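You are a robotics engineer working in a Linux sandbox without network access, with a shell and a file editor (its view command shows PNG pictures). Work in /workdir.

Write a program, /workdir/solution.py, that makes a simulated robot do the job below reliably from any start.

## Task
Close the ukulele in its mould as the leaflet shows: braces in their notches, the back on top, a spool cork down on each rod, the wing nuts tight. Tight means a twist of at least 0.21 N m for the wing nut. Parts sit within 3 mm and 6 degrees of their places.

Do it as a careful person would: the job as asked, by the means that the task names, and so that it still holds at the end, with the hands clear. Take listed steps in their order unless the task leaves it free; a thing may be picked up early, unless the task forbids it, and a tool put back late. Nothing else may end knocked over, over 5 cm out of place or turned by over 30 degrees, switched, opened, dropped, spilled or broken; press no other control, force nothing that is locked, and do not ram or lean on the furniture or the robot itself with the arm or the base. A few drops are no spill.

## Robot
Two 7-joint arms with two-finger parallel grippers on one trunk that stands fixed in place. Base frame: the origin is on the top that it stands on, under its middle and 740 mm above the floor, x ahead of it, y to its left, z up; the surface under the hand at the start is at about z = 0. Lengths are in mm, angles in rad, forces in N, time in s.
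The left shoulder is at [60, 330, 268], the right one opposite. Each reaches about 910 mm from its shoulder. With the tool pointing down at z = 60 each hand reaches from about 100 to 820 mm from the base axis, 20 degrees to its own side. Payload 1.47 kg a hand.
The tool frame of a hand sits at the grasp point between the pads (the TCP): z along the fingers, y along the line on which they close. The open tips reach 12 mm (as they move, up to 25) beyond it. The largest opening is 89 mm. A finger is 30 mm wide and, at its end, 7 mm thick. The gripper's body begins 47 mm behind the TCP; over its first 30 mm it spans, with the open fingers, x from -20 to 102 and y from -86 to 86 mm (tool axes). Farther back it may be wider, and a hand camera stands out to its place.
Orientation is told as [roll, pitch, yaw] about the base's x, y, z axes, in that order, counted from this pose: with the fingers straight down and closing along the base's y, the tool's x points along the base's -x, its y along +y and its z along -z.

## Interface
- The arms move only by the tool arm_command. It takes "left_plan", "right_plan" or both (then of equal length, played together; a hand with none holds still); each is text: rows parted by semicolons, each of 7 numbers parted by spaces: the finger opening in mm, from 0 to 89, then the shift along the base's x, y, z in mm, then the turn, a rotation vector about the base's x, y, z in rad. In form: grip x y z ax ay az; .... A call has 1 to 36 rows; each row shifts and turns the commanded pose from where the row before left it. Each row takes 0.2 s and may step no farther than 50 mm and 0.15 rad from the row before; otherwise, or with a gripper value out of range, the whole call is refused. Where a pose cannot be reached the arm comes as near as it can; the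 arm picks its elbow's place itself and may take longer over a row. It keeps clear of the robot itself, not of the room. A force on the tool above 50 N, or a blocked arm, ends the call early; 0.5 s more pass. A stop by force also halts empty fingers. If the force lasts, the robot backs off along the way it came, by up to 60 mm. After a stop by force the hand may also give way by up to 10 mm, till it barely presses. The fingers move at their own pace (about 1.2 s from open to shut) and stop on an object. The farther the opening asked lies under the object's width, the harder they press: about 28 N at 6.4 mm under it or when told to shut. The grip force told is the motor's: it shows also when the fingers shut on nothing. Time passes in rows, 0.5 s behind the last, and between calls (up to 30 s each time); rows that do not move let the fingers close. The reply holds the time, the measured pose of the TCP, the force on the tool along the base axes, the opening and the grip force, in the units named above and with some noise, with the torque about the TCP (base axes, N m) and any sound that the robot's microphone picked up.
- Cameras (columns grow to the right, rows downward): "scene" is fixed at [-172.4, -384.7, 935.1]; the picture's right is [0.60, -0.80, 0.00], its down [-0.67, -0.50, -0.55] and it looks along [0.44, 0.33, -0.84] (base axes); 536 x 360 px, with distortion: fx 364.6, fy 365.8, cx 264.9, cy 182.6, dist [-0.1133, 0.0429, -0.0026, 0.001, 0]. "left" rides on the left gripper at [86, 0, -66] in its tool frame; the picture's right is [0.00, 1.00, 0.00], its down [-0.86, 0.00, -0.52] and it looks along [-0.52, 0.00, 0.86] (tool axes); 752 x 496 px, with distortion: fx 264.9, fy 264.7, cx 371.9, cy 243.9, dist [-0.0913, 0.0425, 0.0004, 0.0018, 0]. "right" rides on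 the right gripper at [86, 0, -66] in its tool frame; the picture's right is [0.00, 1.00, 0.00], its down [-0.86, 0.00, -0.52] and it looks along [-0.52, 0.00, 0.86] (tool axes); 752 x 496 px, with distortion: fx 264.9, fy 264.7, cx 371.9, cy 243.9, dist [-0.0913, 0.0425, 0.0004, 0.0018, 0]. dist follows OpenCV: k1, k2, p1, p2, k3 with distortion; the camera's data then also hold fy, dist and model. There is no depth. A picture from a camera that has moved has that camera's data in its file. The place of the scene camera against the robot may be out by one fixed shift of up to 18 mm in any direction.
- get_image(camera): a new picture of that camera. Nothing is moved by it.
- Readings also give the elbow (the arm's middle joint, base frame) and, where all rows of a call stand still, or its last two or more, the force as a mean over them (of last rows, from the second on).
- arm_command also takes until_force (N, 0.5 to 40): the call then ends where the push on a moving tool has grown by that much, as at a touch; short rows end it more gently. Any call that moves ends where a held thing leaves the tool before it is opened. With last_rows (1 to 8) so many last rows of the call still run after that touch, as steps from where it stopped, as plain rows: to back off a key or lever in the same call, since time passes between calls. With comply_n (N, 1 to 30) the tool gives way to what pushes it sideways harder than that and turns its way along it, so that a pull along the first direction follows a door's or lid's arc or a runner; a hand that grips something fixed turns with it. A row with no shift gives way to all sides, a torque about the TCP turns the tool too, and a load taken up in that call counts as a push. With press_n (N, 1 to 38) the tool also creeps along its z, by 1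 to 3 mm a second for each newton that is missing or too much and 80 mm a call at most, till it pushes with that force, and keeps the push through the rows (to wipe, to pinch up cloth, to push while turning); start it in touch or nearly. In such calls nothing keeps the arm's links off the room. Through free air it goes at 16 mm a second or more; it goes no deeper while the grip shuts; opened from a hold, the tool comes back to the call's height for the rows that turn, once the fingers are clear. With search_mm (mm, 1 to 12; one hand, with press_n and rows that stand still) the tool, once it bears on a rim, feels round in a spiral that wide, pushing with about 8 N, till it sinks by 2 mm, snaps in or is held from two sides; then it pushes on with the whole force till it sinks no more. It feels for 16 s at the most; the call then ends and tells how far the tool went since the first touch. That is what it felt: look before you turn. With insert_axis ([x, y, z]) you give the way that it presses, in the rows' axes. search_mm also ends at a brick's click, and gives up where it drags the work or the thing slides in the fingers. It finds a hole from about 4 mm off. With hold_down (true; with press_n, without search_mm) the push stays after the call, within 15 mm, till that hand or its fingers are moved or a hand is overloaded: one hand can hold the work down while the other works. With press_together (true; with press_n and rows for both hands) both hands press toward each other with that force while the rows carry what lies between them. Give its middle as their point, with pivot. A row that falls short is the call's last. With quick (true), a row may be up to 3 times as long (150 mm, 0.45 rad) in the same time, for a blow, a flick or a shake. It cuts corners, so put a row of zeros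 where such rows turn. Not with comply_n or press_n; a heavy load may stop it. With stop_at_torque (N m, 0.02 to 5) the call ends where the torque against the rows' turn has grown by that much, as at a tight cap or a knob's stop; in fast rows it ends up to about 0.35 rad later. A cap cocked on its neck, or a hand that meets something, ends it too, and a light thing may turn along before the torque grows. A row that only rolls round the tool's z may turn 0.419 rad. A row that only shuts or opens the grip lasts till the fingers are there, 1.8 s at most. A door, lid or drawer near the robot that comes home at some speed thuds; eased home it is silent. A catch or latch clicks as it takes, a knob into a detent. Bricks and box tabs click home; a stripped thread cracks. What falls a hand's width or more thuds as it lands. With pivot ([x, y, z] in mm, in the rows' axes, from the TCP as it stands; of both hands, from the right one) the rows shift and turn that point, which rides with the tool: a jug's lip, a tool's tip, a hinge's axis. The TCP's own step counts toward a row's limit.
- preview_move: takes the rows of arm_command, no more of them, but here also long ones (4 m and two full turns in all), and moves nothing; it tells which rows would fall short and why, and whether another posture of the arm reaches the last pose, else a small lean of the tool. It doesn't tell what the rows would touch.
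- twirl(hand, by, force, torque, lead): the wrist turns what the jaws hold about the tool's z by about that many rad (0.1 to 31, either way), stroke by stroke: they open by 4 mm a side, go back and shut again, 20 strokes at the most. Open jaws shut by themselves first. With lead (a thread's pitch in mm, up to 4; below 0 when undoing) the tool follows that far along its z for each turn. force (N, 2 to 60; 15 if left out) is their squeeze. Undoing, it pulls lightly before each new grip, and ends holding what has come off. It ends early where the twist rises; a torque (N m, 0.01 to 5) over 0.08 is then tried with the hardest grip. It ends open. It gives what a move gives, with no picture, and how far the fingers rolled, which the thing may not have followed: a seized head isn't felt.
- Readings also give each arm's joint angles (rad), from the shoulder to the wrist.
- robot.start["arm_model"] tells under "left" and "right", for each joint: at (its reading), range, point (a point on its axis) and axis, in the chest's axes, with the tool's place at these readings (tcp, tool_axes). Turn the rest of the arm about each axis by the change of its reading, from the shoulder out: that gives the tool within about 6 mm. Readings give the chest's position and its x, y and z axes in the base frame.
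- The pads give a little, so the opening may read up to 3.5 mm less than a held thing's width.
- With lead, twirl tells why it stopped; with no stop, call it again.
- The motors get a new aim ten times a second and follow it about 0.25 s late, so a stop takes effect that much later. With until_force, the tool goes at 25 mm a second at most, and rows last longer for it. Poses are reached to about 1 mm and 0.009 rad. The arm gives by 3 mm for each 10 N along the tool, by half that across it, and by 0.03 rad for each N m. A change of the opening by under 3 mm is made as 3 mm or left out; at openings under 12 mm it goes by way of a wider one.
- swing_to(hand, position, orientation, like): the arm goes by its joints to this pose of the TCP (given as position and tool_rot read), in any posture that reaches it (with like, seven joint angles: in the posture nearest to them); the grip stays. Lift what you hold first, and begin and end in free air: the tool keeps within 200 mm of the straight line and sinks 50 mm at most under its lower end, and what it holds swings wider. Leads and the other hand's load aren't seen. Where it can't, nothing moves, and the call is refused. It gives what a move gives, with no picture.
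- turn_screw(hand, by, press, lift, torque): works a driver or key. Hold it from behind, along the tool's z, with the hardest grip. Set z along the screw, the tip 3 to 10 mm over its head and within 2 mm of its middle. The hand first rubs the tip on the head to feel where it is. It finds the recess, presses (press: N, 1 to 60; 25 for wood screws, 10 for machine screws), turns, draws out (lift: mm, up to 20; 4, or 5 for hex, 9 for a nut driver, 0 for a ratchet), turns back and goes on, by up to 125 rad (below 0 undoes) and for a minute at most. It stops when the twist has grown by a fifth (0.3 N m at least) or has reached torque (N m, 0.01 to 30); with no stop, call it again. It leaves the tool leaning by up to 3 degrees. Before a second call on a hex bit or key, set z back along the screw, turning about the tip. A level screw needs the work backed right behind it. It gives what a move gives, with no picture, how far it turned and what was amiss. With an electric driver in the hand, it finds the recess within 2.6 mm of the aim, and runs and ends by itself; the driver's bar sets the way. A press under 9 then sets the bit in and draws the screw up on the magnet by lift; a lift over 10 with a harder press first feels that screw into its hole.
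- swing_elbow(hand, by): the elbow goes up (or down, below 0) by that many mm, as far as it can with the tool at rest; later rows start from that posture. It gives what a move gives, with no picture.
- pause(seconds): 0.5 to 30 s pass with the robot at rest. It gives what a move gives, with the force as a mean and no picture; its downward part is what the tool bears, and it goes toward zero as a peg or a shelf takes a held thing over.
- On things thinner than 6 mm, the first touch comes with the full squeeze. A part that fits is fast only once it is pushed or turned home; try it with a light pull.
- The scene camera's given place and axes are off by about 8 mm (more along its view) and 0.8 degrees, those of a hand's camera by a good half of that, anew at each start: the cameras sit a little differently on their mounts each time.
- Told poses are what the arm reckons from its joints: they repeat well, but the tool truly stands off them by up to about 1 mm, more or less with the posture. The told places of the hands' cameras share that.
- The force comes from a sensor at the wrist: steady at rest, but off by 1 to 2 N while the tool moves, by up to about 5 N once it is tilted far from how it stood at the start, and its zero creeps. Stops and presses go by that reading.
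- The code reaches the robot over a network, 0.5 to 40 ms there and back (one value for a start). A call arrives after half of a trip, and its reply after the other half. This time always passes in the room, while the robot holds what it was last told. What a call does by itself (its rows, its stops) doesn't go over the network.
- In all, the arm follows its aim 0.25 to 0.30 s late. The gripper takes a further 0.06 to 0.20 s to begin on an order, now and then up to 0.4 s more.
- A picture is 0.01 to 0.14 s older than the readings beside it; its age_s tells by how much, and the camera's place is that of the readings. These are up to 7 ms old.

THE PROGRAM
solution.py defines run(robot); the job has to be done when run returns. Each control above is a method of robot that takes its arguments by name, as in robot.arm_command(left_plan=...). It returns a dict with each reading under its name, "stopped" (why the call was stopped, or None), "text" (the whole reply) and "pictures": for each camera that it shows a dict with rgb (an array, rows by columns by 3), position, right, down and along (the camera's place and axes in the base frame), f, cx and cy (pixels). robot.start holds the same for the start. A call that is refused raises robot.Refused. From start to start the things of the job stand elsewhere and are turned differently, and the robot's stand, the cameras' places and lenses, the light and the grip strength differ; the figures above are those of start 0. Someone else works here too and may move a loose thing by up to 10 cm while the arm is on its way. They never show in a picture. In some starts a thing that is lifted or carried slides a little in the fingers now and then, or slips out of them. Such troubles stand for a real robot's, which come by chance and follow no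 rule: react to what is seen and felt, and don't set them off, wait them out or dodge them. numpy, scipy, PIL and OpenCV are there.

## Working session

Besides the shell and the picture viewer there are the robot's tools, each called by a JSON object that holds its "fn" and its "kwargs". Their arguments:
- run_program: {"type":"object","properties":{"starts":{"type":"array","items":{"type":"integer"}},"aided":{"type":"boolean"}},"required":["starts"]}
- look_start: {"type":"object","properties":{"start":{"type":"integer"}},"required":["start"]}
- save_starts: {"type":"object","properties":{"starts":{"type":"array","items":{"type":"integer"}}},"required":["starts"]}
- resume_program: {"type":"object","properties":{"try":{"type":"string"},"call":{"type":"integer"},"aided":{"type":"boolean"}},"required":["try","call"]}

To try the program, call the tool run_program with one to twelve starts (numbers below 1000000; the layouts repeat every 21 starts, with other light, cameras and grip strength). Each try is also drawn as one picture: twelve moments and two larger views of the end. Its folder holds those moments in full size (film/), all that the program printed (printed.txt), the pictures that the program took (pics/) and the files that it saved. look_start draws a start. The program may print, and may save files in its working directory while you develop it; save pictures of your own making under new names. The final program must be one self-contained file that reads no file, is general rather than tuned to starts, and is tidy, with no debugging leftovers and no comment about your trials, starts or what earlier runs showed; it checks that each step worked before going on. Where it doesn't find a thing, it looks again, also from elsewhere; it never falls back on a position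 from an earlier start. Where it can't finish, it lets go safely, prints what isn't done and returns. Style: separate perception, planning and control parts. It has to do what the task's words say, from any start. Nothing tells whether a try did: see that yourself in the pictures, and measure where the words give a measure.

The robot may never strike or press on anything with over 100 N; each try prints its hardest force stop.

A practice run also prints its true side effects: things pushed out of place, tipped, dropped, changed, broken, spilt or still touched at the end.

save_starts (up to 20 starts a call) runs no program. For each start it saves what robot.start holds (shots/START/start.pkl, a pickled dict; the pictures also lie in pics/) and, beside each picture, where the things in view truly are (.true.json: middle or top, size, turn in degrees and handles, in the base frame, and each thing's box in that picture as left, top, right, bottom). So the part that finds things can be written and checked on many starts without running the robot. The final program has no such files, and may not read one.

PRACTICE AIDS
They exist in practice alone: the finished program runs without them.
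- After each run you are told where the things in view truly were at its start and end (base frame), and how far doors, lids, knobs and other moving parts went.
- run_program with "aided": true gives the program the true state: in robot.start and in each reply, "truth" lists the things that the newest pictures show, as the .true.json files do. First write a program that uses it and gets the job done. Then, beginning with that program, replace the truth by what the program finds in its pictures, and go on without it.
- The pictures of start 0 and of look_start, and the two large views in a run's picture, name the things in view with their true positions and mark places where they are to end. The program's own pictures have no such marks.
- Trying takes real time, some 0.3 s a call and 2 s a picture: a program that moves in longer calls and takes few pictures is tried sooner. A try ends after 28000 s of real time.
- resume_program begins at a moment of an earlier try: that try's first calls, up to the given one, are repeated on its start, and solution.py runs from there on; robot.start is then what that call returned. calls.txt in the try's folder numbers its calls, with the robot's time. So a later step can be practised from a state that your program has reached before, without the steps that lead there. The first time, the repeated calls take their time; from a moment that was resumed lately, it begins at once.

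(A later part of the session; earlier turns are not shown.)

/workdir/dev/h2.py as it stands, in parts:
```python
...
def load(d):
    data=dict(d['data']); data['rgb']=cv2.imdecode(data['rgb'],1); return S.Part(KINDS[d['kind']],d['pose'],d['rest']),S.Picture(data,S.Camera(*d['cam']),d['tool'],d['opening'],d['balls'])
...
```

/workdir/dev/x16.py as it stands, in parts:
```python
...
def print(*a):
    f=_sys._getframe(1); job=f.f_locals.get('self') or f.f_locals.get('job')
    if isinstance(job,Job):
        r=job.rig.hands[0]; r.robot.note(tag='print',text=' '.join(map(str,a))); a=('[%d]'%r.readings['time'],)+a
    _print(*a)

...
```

View /workdir/v/chk.png

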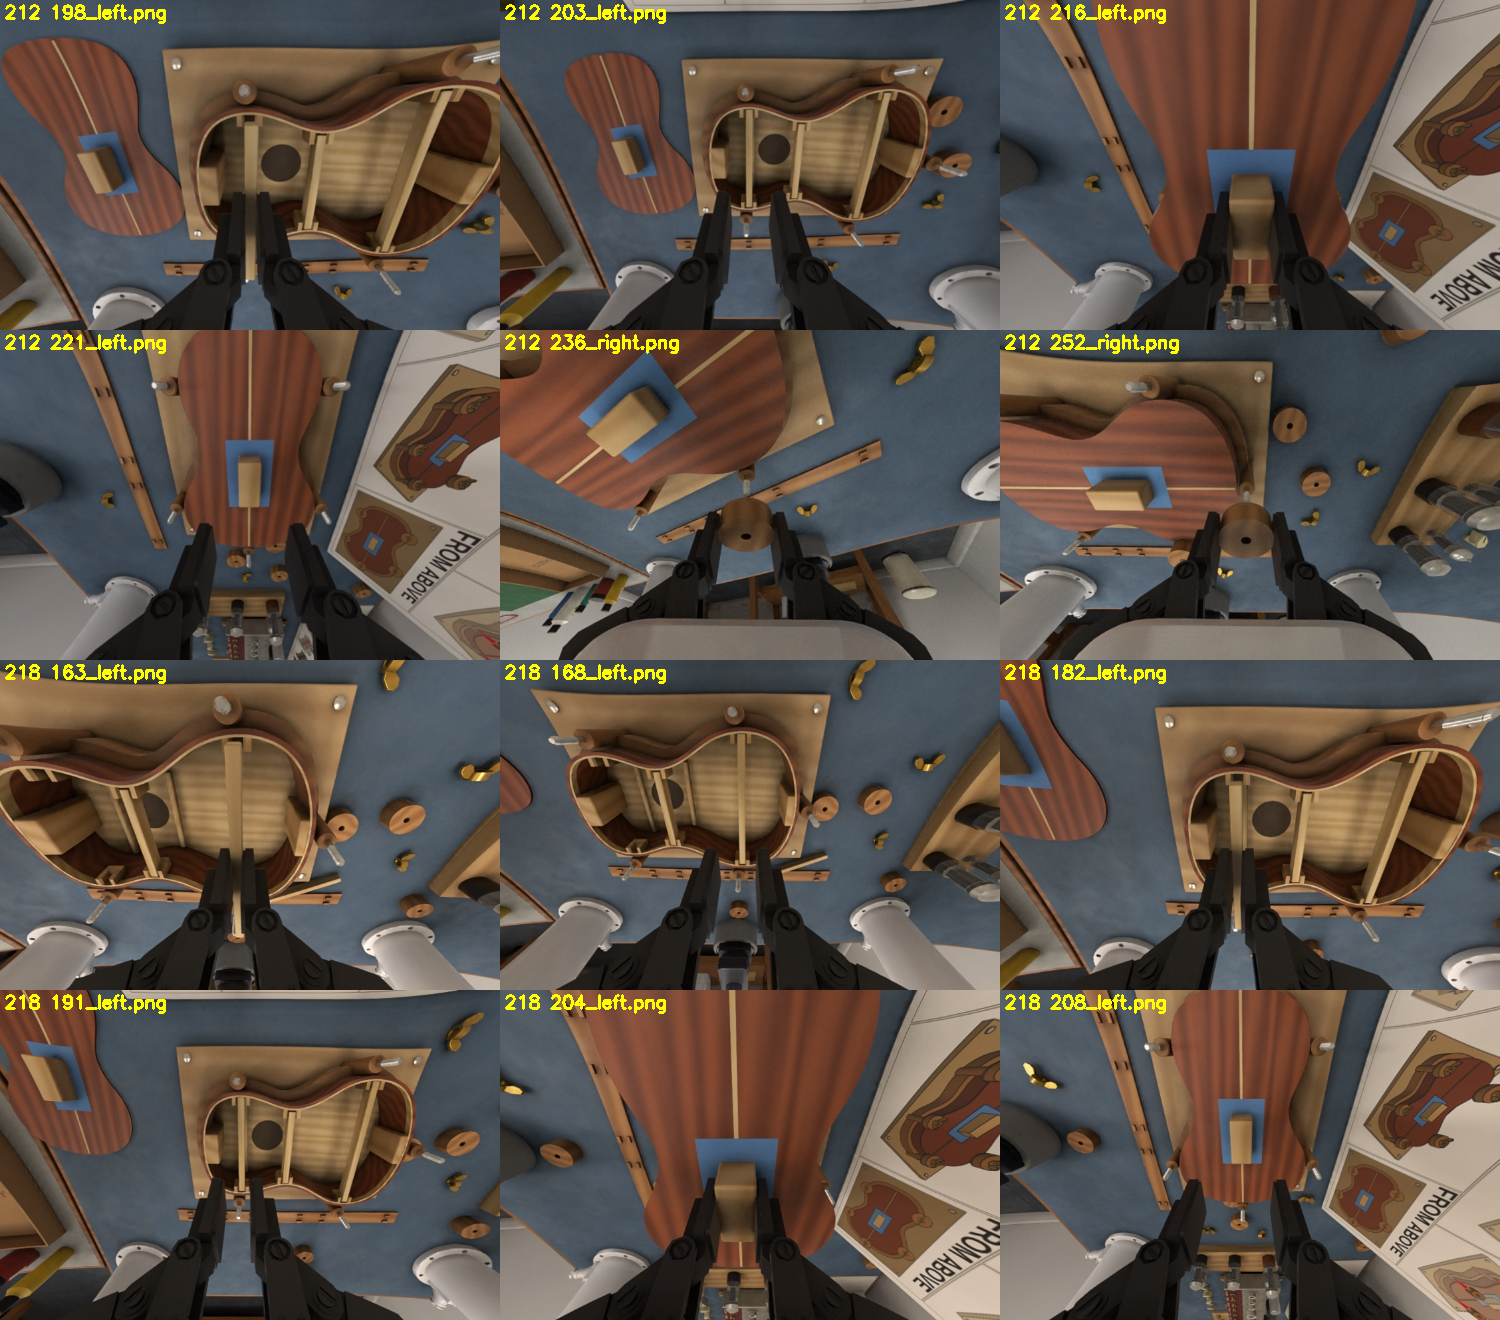

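```bash
cd /workdir; sed -n '/_print(\*a)/,$p' dev/x10.py
```

```text
(no output)
```

```bash
cd /workdir && md5sum solution.py bak/final_039.py && wc -l solution.py && ls && ls src dev | head -120
```

```text
7ff4b419fb6263389a35910ee5cc3e80  solution.py
7ff4b419fb6263389a35910ee5cc3e80  bak/final_039.py
2730 solution.py
__pycache__
bak
dev
dump.py
pics
runs
shots
solution.py
src
start0
v
dev:
_all.py
_res.py
am.py
am2.py
bz.py
c1.py
c2.py
c3.py
c4.py
c5.py
cal0.pkl
cl.py
d1.py
d2.py
dry.py
e1.py
e2.py
e3.py
e4.py
e5.py
e6.py
ed.py
f1.py
f2.py
f3.py
fake.py
fake2.py
fs.py
fs2.py
fs3.py
g1.py
gr.py
gs.py
h1.py
h2.py
h3.py
hm.py
if1.py
is1.py
is2.py
is3.py
kin.py
lg.py
lib0.py
lib1.py
load.py
m1.py
m2.py
mc.py
mc2.py
mk.sh
mkres.py
mont.py
mv.py
n1.py
o2.py
o3.py
o4.py
ok.py
ortho.py
p1.py
p1n.py
p2.py
p3.py
p4.py
p5.py
p6.py
p7.py
p8.py
pb.py
pf.py
pf2.py
pf3.py
pf4.py
pf5.py
q1.py
q10.py
q2.py
q3.py
q4.py
q5.py
q6.py
q7.py
q8.py
q9.py
rd.py
rec.py
rs.py
sa1.py
see.py
sfm.py
sl.py
slips.py
sp1.py
sph.py
sph2.py
sv.py
sw.py
t1.py
tr.py
tru.py
vb.py
x1.py
x10.py
x11.py
x12.py
x13.py
x14.py
x15.py
x16.py
x2.py
x3.py
x4.py
x5.py
x6.py
x7.py
x8.py
x9.py
y1.py
```

{"fn": "run_program", "kwargs": {"starts": [220,221,222,223,224,225,226,227,228,229,230]}}

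```text
start 220: the program ran to its end; ended at 1325 s after 788 calls; force stops 0; side effects: none; picture: runs/040_start220/film.png
truly, at the start (base frame, mm): middle brace middle [103.0, 186.0, 7.0], turned 138.0 degrees; short brace middle [182.0, 395.0, 7.0], turned -26.0 degrees; long brace middle [121.0, 53.0, 7.0], turned -154.0 degrees; ukulele back middle [375.0, 421.0, 13.0], turned 175.0 degrees; clamp spool middle [54.0, -159.0, 9.0], turned -42.0 degrees; clamp spool middle [65.0, -88.0, 9.0], turned 59.0 degrees; clamp spool middle [341.0, -115.0, 9.0], turned 157.0 degrees; clamp spool middle [427.0, -69.0, 9.0], turned -43.0 degrees; clamp spool middle [679.0, -132.0, 9.0], turned 132.0 degrees; wing nut middle [276.0, -108.0, 7.0], turned 43.0 degrees; wing nut middle [271.0, -62.0, 7.0], turned 1.0 degrees; wing nut middle [167.0, -147.0, 7.0], turned 46.0 degrees; wing nut middle [420.0, -146.0, 7.0], turned 167.0 degrees; wing nut middle [339.0, -33.0, 7.0], turned 130.0 degrees; rectifier valve middle [418.0, -239.0, 57.0], turned -90.0 degrees; power valve middle [333.0, -239.0, 49.0], turned -90.0 degrees
truly, at the end (base frame, mm): ukulele back middle [358.0, 140.0, 83.0], turned -90.0 degrees; clamp spool middle [430.0, 218.0, 82.0], turned 129.0 degrees; clamp spool middle [285.0, 218.0, 82.0], turned 43.0 degrees; clamp spool middle [268.0, 85.0, 82.0], turned 67.0 degrees; clamp spool middle [358.0, 9.0, 82.0], turned 164.0 degrees; clamp spool middle [448.0, 85.0, 82.0], turned -149.0 degrees; wing nut middle [286.0, 218.0, 99.0], turned -139.0 degrees; wing nut middle [358.0, 10.0, 99.0], turned 39.0 degrees; wing nut middle [430.0, 218.0, 99.0], turned -142.0 degrees; wing nut middle [268.0, 85.0, 99.0],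 turned 159.0 degrees; wing nut middle [448.0, 85.0, 99.0], turned -53.0 degrees; rectifier valve middle [418.0, -239.0, 57.0], turned -90.0 degrees; small valve middle [418.0, -293.0, 43.0], turned -90.0 degrees; small valve middle [333.0, -293.0, 43.0], turned -90.0 degrees; power valve middle [333.0, -239.0, 49.0], turned -90.0 degrees; amplifier leaflet middle [617.0, -510.0, 133.0], turned -90.0 degrees
Trying again: the left hand was stopped: stopped in row 4 (left hand): the held thing left the tool; the commanded pose is now the measured one
Trying again: the wing nut has slipped out
Trying again: the wing nut has slipped out
The ukulele is closed and clamped.

start 221: the program ran to its end; ended at 1180 s after 710 calls; force stops 0; side effects: none; picture: runs/040_start221/film.png
truly, at the start (base frame, mm): middle brace middle [175.0, 153.0, 11.0], turned 88.0 degrees; short brace middle [92.0, 164.0, 7.0], turned -6.0 degrees; long brace middle [170.0, 11.0, 11.0], turned 0.0 degrees; ukulele back middle [365.0, 287.0, 13.0], turned 170.0 degrees; clamp spool middle [103.0, -226.0, 9.0], turned -43.0 degrees; clamp spool middle [229.0, -220.0, 9.0], turned 8.0 degrees; clamp spool middle [92.0, -39.0, 9.0], turned -10.0 degrees; clamp spool middle [546.0, -224.0, 9.0], turned 9.0 degrees; clamp spool middle [294.0, -166.0, 9.0], turned 67.0 degrees; wing nut middle [570.0, -297.0, 7.0], turned 130.0 degrees; wing nut middle [442.0, -212.0, 7.0], turned 59.0 degrees; wing nut middle [399.0, -210.0, 7.0], turned -89.0 degrees; wing nut middle [189.0, -161.0, 7.0], turned -171.0 degrees; wing nut middle [354.0, -172.0, 7.0], turned 161.0 degrees; rectifier valve middle [418.0, -339.0, 57.0], turned -90.0 degrees; power valve middle [333.0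, -339.0, 49.0], turned -90.0 degrees
truly, at the end (base frame, mm): ukulele back middle [358.0, 40.0, 83.0], turned -90.0 degrees; clamp spool middle [448.0, -15.0, 82.0], turned -176.0 degrees; clamp spool middle [268.0, -16.0, 82.0], turned 76.0 degrees; clamp spool middle [431.0, 118.0, 82.0], turned -30.0 degrees; clamp spool middle [358.0, -91.0, 82.0], turned -60.0 degrees; clamp spool middle [286.0, 118.0, 82.0], turned 170.0 degrees; wing nut middle [430.0, 118.0, 99.0], turned 36.0 degrees; wing nut middle [358.0, -90.0, 99.0], turned 7.0 degrees; wing nut middle [268.0, -15.0, 99.0], turned 4.0 degrees; wing nut middle [448.0, -15.0, 99.0], turned 96.0 degrees; wing nut middle [286.0, 118.0, 99.0], turned 6.0 degrees; rectifier valve middle [418.0, -339.0, 57.0], turned -90.0 degrees; small valve middle [418.0, -393.0, 43.0], turned -90.0 degrees; power valve middle [333.0, -339.0, 49.0], turned -90.0 degrees; small valve middle [333.0, -393.0, 43.0], turned -90.0 degrees; power valve middle [248.0, -339.0, 49.0], turned -90.0 degrees
The ukulele is closed and clamped.

start 222: the program ran to its end; ended at 1406 s after 842 calls; force stops 0; side effects: none; picture: runs/040_start222/film.png
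truly, at the start (base frame, mm): middle brace middle [105.0, 534.0, 7.0], turned -179.0 degrees; short brace middle [263.0, 508.0, 7.0], turned -96.0 degrees; long brace middle [139.0, 190.0, 7.0], turned 17.0 degrees; ukulele back middle [364.0, 621.0, 13.0], turned -179.0 degrees; clamp spool middle [368.0, 135.0, 9.0], turned -25.0 degrees; clamp spool middle [428.0, 45.0, 9.0], turned 112.0 degrees; clamp spool middle [292.0, 122.0, 9.0], turned 58.0 degrees; clamp spool middle [603.0, 25.0, 9.0], turned 121.0 degrees; clamp spool middle [362.0, 53.0, 9.0], turned -150.0 degrees; wing nut middle [224.0, 38.0, 7.0], turned 87.0 degrees; wing nut middle [70.0, 110.0, 7.0], turned -37.0 degrees; wing nut middle [233.0, 356.0, 7.0], turned 77.0 degrees; wing nut middle [476.0, 134.0, 7.0], turned -58.0 degrees; rectifier valve middle [418.0, -39.0, 57.0], turned -90.0 degrees; power valve middle [333.0, -39.0, 49.0], turned -90.0 degrees; small valve middle [418.0, -93.0, 43.0], turned -90.0 degrees
truly, at the end (base frame, mm): ukulele back middle [358.0, 341.0, 83.0], turned -90.0 degrees; clamp spool middle [268.0, 285.0, 82.0], turned 89.0 degrees; clamp spool middle [430.0, 418.0, 82.0], turned 98.0 degrees; clamp spool middle [448.0, 285.0, 82.0], turned 139.0 degrees; clamp spool middle [357.0, 209.0, 82.0], turned -40.0 degrees; clamp spool middle [285.0, 418.0, 82.0], turned 121.0 degrees; wing nut middle [268.0, 285.0, 99.0], turned 67.0 degrees; wing nut middle [448.0, 285.0, 99.0], turned 36.0 degrees; wing nut middle [358.0, 210.0, 99.0], turned -23.0 degrees; wing nut middle [285.0, 418.0, 99.0], turned -112.0 degrees; wing nut middle [430.0, 418.0, 99.0], turned 101.0 degrees; amplifier leaflet middle [617.0, -310.0, 133.0], turned -90.0 degrees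; rectifier valve middle [418.0, -39.0, 57.0], turned -90.0 degrees; power valve middle [333.0, -39.0, 49.0], turned -90.0 degrees; power valve middle [248.0, -39.0, 49.0], turned -90.0 degrees; small valve middle [418.0, -93.0, 43.0], turned -90.0 degrees
Trying again: the fingers missed the wing nut
The ukulele is closed and clamped.

start 223: the program ran to its end; ended at 1257 s after 762 calls; force stops 0; side effects: none; picture: runs/040_start223/film.png
truly, at the start (base frame, mm): middle brace middle [98.0, 210.0, 7.0], turned 90.0 degrees; short brace middle [104.0, 113.0, 7.0], turned 155.0 degrees; long brace middle [184.0, -19.0, 10.0], turned -159.0 degrees; ukulele back middle [362.0, 304.0, 13.0], turned -179.0 degrees; clamp spool middle [451.0, -159.0, 9.0], turned -168.0 degrees; clamp spool middle [115.0, -79.0, 9.0], turned -113.0 degrees; clamp spool middle [174.0, -250.0, 9.0], turned -114.0 degrees; clamp spool middle [265.0, -218.0, 9.0], turned -137.0 degrees; clamp spool middle [349.0, -198.0, 9.0], turned 137.0 degrees; wing nut middle [427.0, -222.0, 7.0], turned -134.0 degrees; wing nut middle [569.0, -216.0, 7.0], turned 2.0 degrees; wing nut middle [517.0, -234.0, 7.0], turned 29.0 degrees; wing nut middle [404.0, -274.0, 7.0], turned -90.0 degrees; rectifier valve middle [418.0, -339.0, 57.0], turned -90.0 degrees; power valve middle [333.0, -339.0, 49.0], turned -90.0 degrees; small valve middle [418.0, -393.0, 43.0], turned -90.0 degrees
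truly, at the end (base frame, mm): ukulele back middle [358.0, 40.0, 83.0], turned -90.0 degrees; clamp spool middle [268.0, -15.0, 82.0], turned -106.0 degrees; clamp spool middle [430.0, 118.0, 82.0], turned -78.0 degrees; clamp spool middle [448.0, -14.0, 82.0], turned 100.0 degrees; clamp spool middle [286.0, 118.0, 82.0], turned 0.0 degrees; clamp spool middle [358.0, -91.0, 82.0], turned -176.0 degrees; wing nut middle [268.0, -15.0, 99.0], turned 126.0 degrees; wing nut middle [430.0, 118.0, 99.0], turned 98.0 degrees; wing nut middle [358.0, -90.0, 99.0], turned 124.0 degrees; wing nut middle [286.0, 118.0, 99.0], turned -171.0 degrees; wing nut middle [448.0, -15.0, 99.0], turned -87.0 degrees; rectifier valve middle [418.0, -339.0, 57.0], turned -90.0 degrees; small valve middle [418.0, -393.0, 43.0], turned -90.0 degrees; power valve middle [333.0, -339.0, 49.0], turned -90.0 degrees; small valve middle [333.0, -393.0, 43.0], turned -90.0 degrees; power valve middle [248.0, -339.0, 49.0], turned -90.0 degrees
The ukulele is closed and clamped.

start 224: the program ran to its end; ended at 1548 s after 916 calls; force stops 0; side effects: none; picture: runs/040_start224/film.png
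truly, at the start (base frame, mm): middle brace middle [85.0, 635.0, 7.0], turned 133.0 degrees; short brace middle [231.0, 684.0, 4.0], turned -153.0 degrees; long brace middle [170.0, 538.0, 10.0], turned 75.0 degrees; ukulele back middle [378.0, 758.0, 13.0], turned -180.0 degrees; clamp spool middle [103.0, 443.0, 9.0], turned -121.0 degrees; clamp spool middle [450.0, 208.0, 9.0], turned -112.0 degrees; clamp spool middle [316.0, 241.0, 9.0], turned -156.0 degrees; clamp spool middle [590.0, 199.0, 9.0], turned -158.0 degrees; wing nut middle [287.0, 318.0, 7.0], turned 45.0 degrees; wing nut middle [245.0, 224.0, 7.0], turned -30.0 degrees; wing nut middle [409.0, 286.0, 7.0], turned 21.0 degrees; wing nut middle [484.0, 490.0, 7.0], turned -101.0 degrees; wing nut middle [138.0, 384.0, 7.0], turned 125.0 degrees; rectifier valve middle [418.0, 111.0, 57.0], turned -90.0 degrees; power valve middle [333.0, 111.0, 49.0], turned -90.0 degrees; small valve middle [418.0, 57.0, 43.0], turned -90.0 degrees
truly, at the end (base frame, mm): ukulele back middle [358.0, 490.0, 83.0], turned -90.0 degrees; clamp spool middle [357.0, 359.0, 82.0], turned 130.0 degrees; clamp spool middle [431.0, 569.0, 82.0], turned -110.0 degrees; clamp spool middle [447.0, 435.0, 82.0], turned 78.0 degrees; clamp spool middle [267.0, 435.0, 82.0], turned 127.0 degrees; clamp spool middle [286.0, 568.0, 82.0], turned -2.0 degrees; wing nut middle [358.0, 360.0, 99.0], turned 62.0 degrees; wing nut middle [448.0, 435.0, 99.0], turned -102.0 degrees; wing nut middle [285.0, 568.0, 99.0], turned 96.0 degrees; wing nut middle [268.0, 435.0, 99.0], turned 93.0 degrees; wing nut middle [430.0, 568.0, 99.0], turned -57.0 degrees; rectifier valve middle [418.0, 111.0, 57.0], turned -90.0 degrees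; power valve middle [333.0, 111.0, 49.0], turned -90.0 degrees; small valve middle [418.0, 57.0, 43.0], turned -90.0 degrees; small valve middle [333.0, 57.0, 43.0], turned -90.0 degrees; power valve middle [248.0, 111.0, 49.0], turned -90.0 degrees
Trying again: the back does not go into its place
Trying again: the wing nut has slipped out
The ukulele is closed and clamped.

start 225: the program ran to its end; ended at 1379 s after 857 calls; force stops 0; side effects: none; picture: runs/040_start225/film.png
truly, at the start (base frame, mm): middle brace middle [88.0, -140.0, 7.0], turned -172.0 degrees; short brace middle [51.0, 200.0, 7.0], turned 63.0 degrees; long brace middle [164.0, -162.0, 11.0], turned -166.0 degrees; ukulele back middle [328.0, 258.0, 13.0], turned -180.0 degrees; clamp spool middle [177.0, -303.0, 9.0], turned -16.0 degrees; clamp spool middle [338.0, -234.0, 9.0], turned 119.0 degrees; clamp spool middle [5.0, -219.0, 9.0], turned 120.0 degrees; clamp spool middle [272.0, -252.0, 9.0], turned -14.0 degrees; clamp spool middle [456.0, -276.0, 9.0], turned -25.0 degrees; wing nut middle [94.0, -50.0, 7.0], turned 175.0 degrees; wing nut middle [218.0, -181.0, 7.0], turned 52.0 degrees; wing nut middle [523.0, -345.0, 7.0], turned 144.0 degrees; wing nut middle [621.0, -253.0, 7.0], turned 156.0 degrees; wing nut middle [244.0, -314.0, 7.0], turned 85.0 degrees; ukulele leaflet middle [567.0, -10.0, 133.0], turned -90.0 degrees; rectifier valve middle [368.0, -389.0, 57.0], turned -90.0 degrees
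truly, at the end (base frame, mm): ukulele back middle [308.0, -9.0, 83.0], turned -90.0 degrees; clamp spool middle [398.0, -65.0, 82.0], turned 3.0 degrees; clamp spool middle [380.0, 69.0, 82.0], turned 158.0 degrees; clamp spool middle [308.0, -141.0, 82.0], turned -4.0 degrees; clamp spool middle [235.0, 68.0, 82.0], turned 3.0 degrees; clamp spool middle [218.0, -66.0, 82.0], turned 50.0 degrees; wing nut middle [380.0, 68.0, 99.0], turned -52.0 degrees; wing nut middle [218.0, -65.0, 99.0], turned -24.0 degrees; wing nut middle [236.0, 68.0, 99.0], turned 7.0 degrees; wing nut middle [398.0, -65.0, 99.0], turned -54.0 degrees; wing nut middle [308.0, -140.0, 99.0], turned -44.0 degrees; rectifier valve middle [368.0, -389.0, 57.0], turned -90.0 degrees; small valve middle [368.0, -443.0, 43.0], turned -90.0 degrees; power valve middle [283.0, -389.0, 49.0], turned -90.0 degrees; small valve middle [283.0, -443.0, 43.0], turned -90.0 degrees; valve block middle [283.0, -415.0, 10.0], turned -90.0 degrees
Trying again: the short brace does not sit in the fingers as planned
Trying again: no way for the left arm
The ukulele is closed and clamped.

start 226: the program ran to its end; ended at 1388 s after 833 calls; force stops 0; side effects: none; picture: runs/040_start226/film.png
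truly, at the start (base frame, mm): middle brace middle [278.0, -49.0, 7.0], turned 99.0 degrees; short brace middle [176.0, 326.0, 9.0], turned -145.0 degrees; long brace middle [124.0, 60.0, 7.0], turned -173.0 degrees; ukulele back middle [363.0, 393.0, 13.0], turned -178.0 degrees; clamp spool middle [18.0, -146.0, 9.0], turned -163.0 degrees; clamp spool middle [404.0, -77.0, 9.0], turned -13.0 degrees; clamp spool middle [393.0, -149.0, 9.0], turned -158.0 degrees; clamp spool middle [487.0, -151.0, 9.0], turned -172.0 degrees; clamp spool middle [526.0, -224.0, 9.0], turned 142.0 degrees; wing nut middle [111.0, 181.0, 7.0], turned 142.0 degrees; wing nut middle [102.0, -50.0, 7.0], turned -10.0 degrees; wing nut middle [496.0, 52.0, 7.0], turned 82.0 degrees; wing nut middle [208.0, -96.0, 7.0], turned 133.0 degrees; wing nut middle [627.0, -151.0, 7.0], turned -17.0 degrees; ukulele leaflet middle [617.0, 140.0, 133.0], turned -90.0 degrees; rectifier valve middle [418.0, -239.0, 57.0], turned -90.0 degrees
truly, at the end (base frame, mm): ukulele back middle [359.0, 139.0, 83.0], turned -90.0 degrees; clamp spool middle [285.0, 218.0, 82.0], turned -18.0 degrees; clamp spool middle [431.0, 218.0, 82.0], turned 26.0 degrees; clamp spool middle [448.0, 85.0, 82.0], turned 146.0 degrees; clamp spool middle [268.0, 85.0, 82.0], turned -73.0 degrees; clamp spool middle [357.0, 9.0, 82.0], turned 89.0 degrees; wing nut middle [286.0, 218.0, 99.0], turned 67.0 degrees; wing nut middle [358.0, 9.0, 99.0], turned 40.0 degrees; wing nut middle [448.0, 85.0, 99.0], turned -55.0 degrees; wing nut middle [268.0, 85.0, 99.0], turned -57.0 degrees; wing nut middle [430.0, 218.0, 99.0], turned 70.0 degrees; rectifier valve middle [418.0, -239.0, 57.0], turned -90.0 degrees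; small valve middle [418.0, -293.0, 43.0], turned -90.0 degrees; small valve middle [333.0, -293.0, 43.0], turned -90.0 degrees; power valve middle [333.0, -239.0, 49.0], turned -90.0 degrees; amplifier leaflet middle [617.0, -510.0, 133.0], turned -90.0 degrees
Trying again: the fingers missed the middle brace
Trying again: no way for the right arm
The ukulele is closed and clamped.

start 227: the program ran to its end; ended at 1304 s after 780 calls; force stops 0; side effects: none; picture: runs/040_start227/film.png
truly, at the start (base frame, mm): middle brace middle [159.0, 585.0, 7.0], turned -5.0 degrees; short brace middle [142.0, 759.0, 7.0], turned -170.0 degrees; long brace middle [32.0, 432.0, 7.0], turned -68.0 degrees; ukulele back middle [370.0, 783.0, 13.0], turned 174.0 degrees; clamp spool middle [99.0, 531.0, 9.0], turned -55.0 degrees; clamp spool middle [320.0, 279.0, 9.0], turned -29.0 degrees; clamp spool middle [667.0, 270.0, 9.0], turned -19.0 degrees; clamp spool middle [480.0, 252.0, 9.0], turned 69.0 degrees; clamp spool middle [575.0, 224.0, 9.0], turned -149.0 degrees; wing nut middle [266.0, 348.0, 7.0], turned 48.0 degrees; wing nut middle [215.0, 238.0, 7.0], turned -135.0 degrees; wing nut middle [504.0, 151.0, 7.0], turned 66.0 degrees; wing nut middle [412.0, 313.0, 7.0], turned -107.0 degrees; small valve middle [418.0, 107.0, 43.0], turned -90.0 degrees; rectifier valve middle [418.0, 161.0, 57.0], turned -90.0 degrees; amplifier leaflet middle [617.0, -110.0, 133.0], turned -90.0 degrees
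truly, at the end (base frame, mm): ukulele back middle [356.0, 541.0, 83.0], turned -90.0 degrees; clamp spool middle [447.0, 485.0, 82.0], turned 175.0 degrees; clamp spool middle [285.0, 618.0, 82.0], turned -96.0 degrees; clamp spool middle [357.0, 409.0, 82.0], turned 99.0 degrees; clamp spool middle [268.0, 485.0, 82.0], turned 130.0 degrees; wing nut middle [430.0, 618.0, 99.0], turned 103.0 degrees; wing nut middle [286.0, 618.0, 99.0], turned 129.0 degrees; rectifier valve middle [418.0, 161.0, 57.0], turned -90.0 degrees; power valve middle [333.0, 161.0, 49.0], turned -90.0 degrees; spares board middle [333.0, -355.0, 10.0], turned -90.0 degrees; ukulele leaflet middle [617.0, 540.0, 133.0], turned -90.0 degrees; amplifier leaflet middle [617.0, -110.0, 133.0], turned -90.0 degrees; small valve middle [418.0, 107.0, 43.0], turned -90.0 degrees; power valve middle [248.0, 161.0, 49.0], turned -90.0 degrees; small valve middle [333.0, 107.0, 43.0], turned -90.0 degrees; valve block middle [333.0, 135.0, 10.0], turned -90.0 degrees
The ukulele is closed and clamped.

start 228: the program ran to its end; ended at 1282 s after 781 calls; force stops 0; side effects: none; picture: runs/040_start228/film.png
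truly, at the start (base frame, mm): middle brace middle [132.0, 164.0, 7.0], turned 31.0 degrees; short brace middle [173.0, -84.0, 10.0], turned -89.0 degrees; long brace middle [237.0, 60.0, 7.0], turned -4.0 degrees; ukulele back middle [369.0, 335.0, 13.0], turned 172.0 degrees; clamp spool middle [213.0, -217.0, 9.0], turned -48.0 degrees; clamp spool middle [78.0, -90.0, 9.0], turned -27.0 degrees; clamp spool middle [352.0, -188.0, 9.0], turned 48.0 degrees; clamp spool middle [109.0, -193.0, 9.0], turned -40.0 degrees; clamp spool middle [517.0, -241.0, 9.0], turned -71.0 degrees; wing nut middle [480.0, -83.0, 7.0], turned 102.0 degrees; wing nut middle [106.0, 83.0, 7.0], turned 26.0 degrees; wing nut middle [565.0, -310.0, 7.0], turned -126.0 degrees; wing nut middle [267.0, -151.0, 7.0], turned -76.0 degrees; wing nut middle [485.0, -157.0, 7.0], turned -140.0 degrees; ukulele leaflet middle [617.0, 40.0, 133.0], turned -90.0 degrees; rectifier valve middle [418.0, -339.0, 57.0], turned -90.0 degrees
truly, at the end (base frame, mm): ukulele back middle [359.0, 40.0, 83.0], turned -90.0 degrees; clamp spool middle [286.0, 118.0, 82.0], turned -61.0 degrees; clamp spool middle [449.0, -15.0, 82.0], turned -174.0 degrees; clamp spool middle [268.0, -15.0, 82.0], turned 29.0 degrees; clamp spool middle [430.0, 119.0, 82.0], turned 175.0 degrees; clamp spool middle [358.0, -91.0, 82.0], turned -13.0 degrees; wing nut middle [430.0, 118.0, 99.0], turned -83.0 degrees; wing nut middle [448.0, -15.0, 99.0], turned 35.0 degrees; wing nut middle [268.0, -15.0, 99.0], turned -52.0 degrees; wing nut middle [286.0, 118.0, 99.0], turned -21.0 degrees; wing nut middle [358.0, -90.0, 99.0], turned -47.0 degrees; rectifier valve middle [418.0, -339.0, 57.0], turned -90.0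 degrees; small valve middle [418.0, -393.0, 43.0], turned -90.0 degrees; power valve middle [333.0, -339.0, 49.0], turned -90.0 degrees; small valve middle [333.0, -393.0, 43.0], turned -90.0 degrees; power valve middle [248.0, -339.0, 49.0], turned -90.0 degrees
Trying again: the fingers missed the wing nut
Trying again: the wing nut has slipped out
The ukulele is closed and clamped.

start 229: the program ran to its end; ended at 1323 s after 762 calls; force stops 0; side effects: none; picture: runs/040_start229/film.png
truly, at the start (base frame, mm): middle brace middle [170.0, 110.0, 4.0], turned -3.0 degrees; short brace middle [467.0, 397.0, 7.0], turned -11.0 degrees; long brace middle [114.0, 122.0, 7.0], turned 169.0 degrees; ukulele back middle [324.0, 426.0, 13.0], turned 83.0 degrees; clamp spool middle [327.0, -52.0, 9.0], turned -162.0 degrees; clamp spool middle [103.0, -181.0, 9.0], turned 84.0 degrees; clamp spool middle [398.0, -68.0, 9.0], turned 112.0 degrees; clamp spool middle [97.0, -55.0, 9.0], turned 133.0 degrees; clamp spool middle [595.0, -117.0, 9.0], turned 89.0 degrees; wing nut middle [154.0, -108.0, 7.0], turned -99.0 degrees; wing nut middle [437.0, -143.0, 7.0], turned 117.0 degrees; wing nut middle [469.0, -82.0, 7.0], turned 113.0 degrees; wing nut middle [346.0, -114.0, 7.0], turned 77.0 degrees; wing nut middle [528.0, -145.0, 7.0], turned -142.0 degrees; rectifier valve middle [418.0, -239.0, 57.0], turned -90.0 degrees; power valve middle [333.0, -239.0, 49.0], turned -90.0 degrees
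truly, at the end (base frame, mm): ukulele back middle [358.0, 140.0, 83.0], turned -90.0 degrees; clamp spool middle [285.0, 219.0, 82.0], turned -119.0 degrees; clamp spool middle [430.0, 219.0, 82.0], turned -15.0 degrees; clamp spool middle [267.0, 85.0, 82.0], turned -97.0 degrees; clamp spool middle [357.0, 10.0, 82.0], turned 100.0 degrees; clamp spool middle [448.0, 84.0, 82.0], turned 140.0 degrees; wing nut middle [448.0, 85.0, 99.0], turned -53.0 degrees; wing nut middle [268.0, 85.0, 99.0], turned -22.0 degrees; wing nut middle [358.0, 10.0, 99.0], turned 39.0 degrees; wing nut middle [286.0, 218.0, 99.0], turned -18.0 degrees; wing nut middle [430.0, 218.0, 99.0], turned -107.0 degrees; rectifier valve middle [418.0, -239.0, 57.0], turned -90.0 degrees; small valve middle [418.0, -293.0, 43.0], turned -90.0 degrees; small valve middle [333.0, -293.0, 43.0], turned -90.0 degrees; power valve middle [333.0, -239.0, 49.0], turned -90.0 degrees; amplifier leaflet middle [617.0, -510.0, 133.0], turned -90.0 degrees
The ukulele is closed and clamped.

start 230: the program ran to its end; ended at 1275 s after 777 calls; force stops 0; side effects: none; picture: runs/040_start230/film.png
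truly, at the start (base frame, mm): middle brace middle [213.0, -94.0, 10.0], turned 39.0 degrees; short brace middle [129.0, 245.0, 7.0], turned 26.0 degrees; long brace middle [105.0, 30.0, 7.0], turned 32.0 degrees; ukulele back middle [362.0, 292.0, 13.0], turned -172.0 degrees; clamp spool middle [234.0, -220.0, 9.0], turned 177.0 degrees; clamp spool middle [593.0, -271.0, 9.0], turned 12.0 degrees; clamp spool middle [459.0, -161.0, 9.0], turned 41.0 degrees; clamp spool middle [541.0, -351.0, 9.0], turned -30.0 degrees; clamp spool middle [528.0, -224.0, 9.0], turned 171.0 degrees; wing nut middle [120.0, -112.0, 7.0], turned 98.0 degrees; wing nut middle [368.0, -249.0, 7.0], turned -70.0 degrees; wing nut middle [38.0, -99.0, 7.0], turned -32.0 degrees; wing nut middle [140.0, -230.0, 7.0], turned 105.0 degrees; wing nut middle [484.0, 1.0, 7.0], turned 79.0 degrees; rectifier valve middle [418.0, -339.0, 57.0], turned -90.0 degrees; power valve middle [333.0, -339.0, 49.0], turned -90.0 degrees
truly, at the end (base frame, mm): ukulele back middle [358.0, 39.0, 83.0], turned -90.0 degrees; clamp spool middle [285.0, 118.0, 82.0], turned -164.0 degrees; clamp spool middle [268.0, -15.0, 82.0], turned 147.0 degrees; clamp spool middle [448.0, -16.0, 82.0], turned 102.0 degrees; clamp spool middle [430.0, 119.0, 82.0], turned 61.0 degrees; clamp spool middle [358.0, -91.0, 82.0], turned -140.0 degrees; wing nut middle [286.0, 118.0, 99.0], turned -176.0 degrees; wing nut middle [448.0, -15.0, 99.0], turned 155.0 degrees; wing nut middle [358.0, -90.0, 99.0], turned 155.0 degrees; wing nut middle [268.0, -15.0, 99.0], turned -57.0 degrees; wing nut middle [430.0, 118.0, 99.0], turned 39.0 degrees; rectifier valve middle [418.0, -339.0, 57.0], turned -90.0 degrees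; small valve middle [418.0, -393.0, 43.0], turned -90.0 degrees; power valve middle [333.0, -339.0, 49.0], turned -90.0 degrees; small valve middle [333.0, -393.0, 43.0], turned -90.0 degrees; power valve middle [248.0, -339.0, 49.0], turned -90.0 degrees
Trying again: the wing nut has slipped out
The ukulele is closed and clamped.
```

```bash
cd /workdir && export OMP_NUM_THREADS=1 && cat dev/vb.py && ls runs/040_start227 runs/040_start227/film && tail -25 runs/040_start227/calls.txt | cut -c1-220 && ls runs/040_start227/pics | tail -12
```

```text
"""vb.py RUNPREFIX start:x,y ... : rectified views of the braces in their notches (last picture that shows all three)"""
import sys,glob,json,cv2,numpy as np
def proj(c,P):
    d=P-np.array(c['position']); x,y,z=(d@np.array(c[k]) for k in('right','down','along')); z=np.maximum(z,1); x,y=x/z,y/z; r=x*x+y*y; k1,k2,p1,p2,k3=c['dist']; s=1+k1*r+k2*r*r
    return np.stack([c['cx']+c['f']*(x*s+2*p1*x*y+p2*(r+2*x*x)),c['cy']+c['fy']*(y*s+p1*(r+2*y*y)+2*p2*x*y)],-1).astype(np.float32)
ims=[]
for a in sys.argv[2:]:
    s,xy=a.split(':'); m=np.array([*map(float,xy.split(',')),0]); best=None
    for f in sorted(glob.glob(f'runs/{sys.argv[1]}_start{s}/pics/*.json'))[:160]:
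        c=json.load(open(f))
        if 'scene' in f or np.linalg.norm((np.array(c['position'])-m)[:2])>260 or c['position'][2]>420: continue
        im=cv2.imread(f[:-4]+'png'); sc=[]
        for y,h in((-59.7,74),(21.6,43),(74.6,56)):
            v=[cv2.remap(im,proj(c,m+np.array([[(x,y+o,70) for x in np.linspace(-h+6,h-6,30)]])),None,1)[0,:,1].astype(float) for o in(-12,-2,0,2,12)]
            sc.append(np.median(np.max(v[1:4],0)-np.maximum(v[0],v[4])))
        if best is None or min(sc)>best[0]: best=min(sc),f,c,im
    _,f,c,im=best; X,Y=np.meshgrid(np.arange(-110,110,.55),np.arange(135,-135,-.55))
    o=cv2.remap(im,proj(c,m+np.dstack([X,Y,X*0+70])),None,cv2.INTER_CUBIC); cv2.putText(o,s+' '+f.split('/')[-1][:-5],(4,18),0,.6,(0,255,255),2); ims.append(o)
while len(ims)%4: ims.append(ims[0]*0)
cv2.imwrite('v/vb.png',np.vstack([np.hstack(ims[i:i+4]) for i in range(0,len(ims),4)]))
runs/040_start227:
calls.txt
film
film.png
pics
printed.txt
solution.py

runs/040_start227/film:
00_0s.png
01_48s.png
02_89s.png
03_166s.png
04_234s.png
05_337s.png
06_416s.png
07_570s.png
08_778s.png
09_959s.png
10_1120s.png
11_1304s.png
756 1279.0 s arm_command
757 1281.5 s arm_command
758 1282.9 s arm_command
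759 1285.2 s arm_command
760 1286.6 s arm_command
761 1287.6 s arm_command
762 1288.3 s arm_command
763 1289.1 s arm_command
764 1289.8 s arm_command
765 1290.6 s arm_command
766 1291.3 s arm_command
767 1292.0 s arm_command
768 1292.8 s arm_command
769 1293.5 s arm_command
770 1294.3 s arm_command
771 1295.0 s arm_command
772 1295.8 s arm_command
773 1296.5 s arm_command
774 1297.2 s arm_command
775 1298.0 s arm_command
776 1298.7 s arm_command
777 1299.5 s arm_command
778 1300.7 s arm_command
779 1302.0 s arm_command
780 1303.9 s swing_to
735_left.json
735_left.png
737_left.json
737_left.png
750_left.json
750_left.png
753_left.json
753_left.png
756_left.json
756_left.png
758_left.json
758_left.png
```

View /workdir/runs/040_start227/film.png

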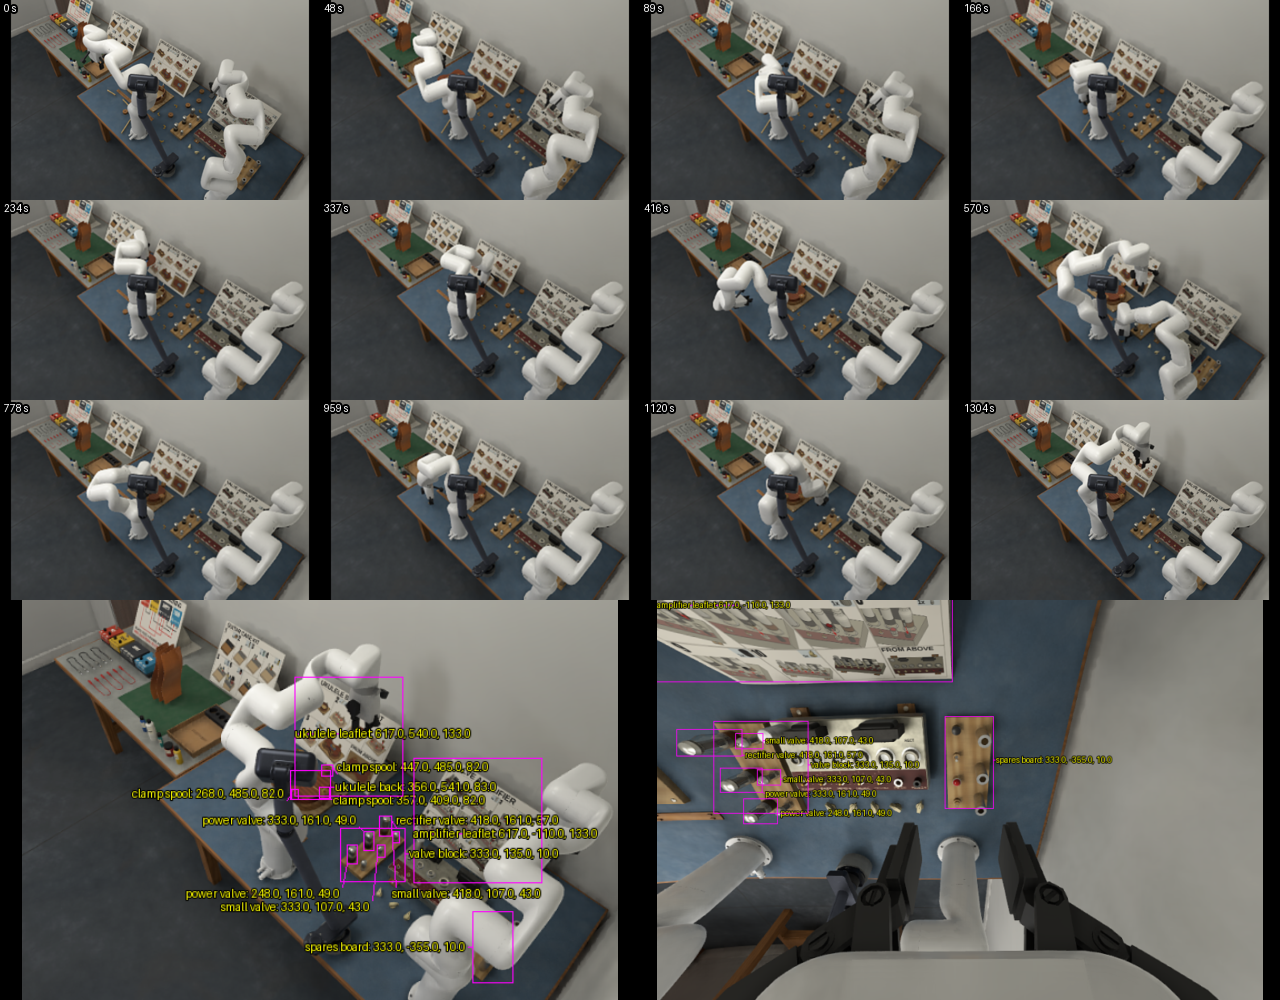

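```bash
cd /workdir && export OMP_NUM_THREADS=1 && python3 dev/vb.py 040 220:358,140 221:358,40 222:358,340 223:358,40 224:358,490 225:308,-10 226:358,140 227:358,540 228:358,40 229:358,140 230:358,40 && ls -la v/vb.png; tail -3 runs/039_start215/calls.txt; python3 - <<'E'
import json
for f in ['runs/040_start227/pics/758_left.json','runs/040_start227/pics/735_left.json']:
    print(json.load(open(f)))
E
grep -n "swing_to" -B3 -A12 solution.py | sed -n 1,120p
```

```text
-rw-r--r-- 1 agent agent 3133272 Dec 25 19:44 v/vb.png
762 1284.0 s swing_to
763 1285.5 s swing_to
764 1287.0 s swing_to
{'position': [55.3, 717.1, 142.0], 'right': [0.9677, 0.2521, 0.0018], 'down': [0.215, -0.8289, 0.5165], 'along': [0.1317, -0.4994, -0.8563], 'f': 264.9, 'cx': 371.9, 'cy': 243.9, 'fy': 264.7, 'dist': [-0.0913, 0.0425, 0.0004, 0.0018, 0], 'model': 'radial', 'age_s': 0.036}
{'position': [370.7, 218.9, 183.8], 'right': [-0.7904, 0.5903, -0.1634], 'down': [0.4428, 0.735, 0.5135], 'along': [0.4233, 0.3336, -0.8424], 'f': 264.9, 'cx': 371.9, 'cy': 243.9, 'fy': 264.7, 'dist': [-0.0913, 0.0425, 0.0004, 0.0018, 0], 'model': 'radial', 'age_s': 0.029}
1945-    def swing(self, joints):
1946-        T = self.arm.forward(joints)
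1947-        angles = Rotation.from_matrix((T @ POINTING_DOWN)[:3, :3]).as_euler('xyz')
1948:        stopped = self.call('swing_to', hand=self.name, position=place(T).tolist(), orientation=angles.tolist(),
1949-                            like=joints.tolist())
1950-        self.told_aim = T if is_like(T, self.told_pose, 3, 0.03) and not stopped else self.told_pose
1951-        self.up = Z
1952-        self.check_hold()
1953-        if stopped:
1954-            raise Trouble(f'the {self.name} arm was stopped: {stopped}')
1955-
1956-    def picture(self, other_balls):
1957-        data = self.robot.get_image(camera=self.name)['pictures'][self.name]
1958-        own_balls = self.balls[:len(ARM_BALLS)][self.arm.ball_links < 5]
1959-        return Picture(data, self.camera, self.told_pose, self.opening,
1960-                       np.vstack([CAMERA_POST, own_balls, other_balls]))
```

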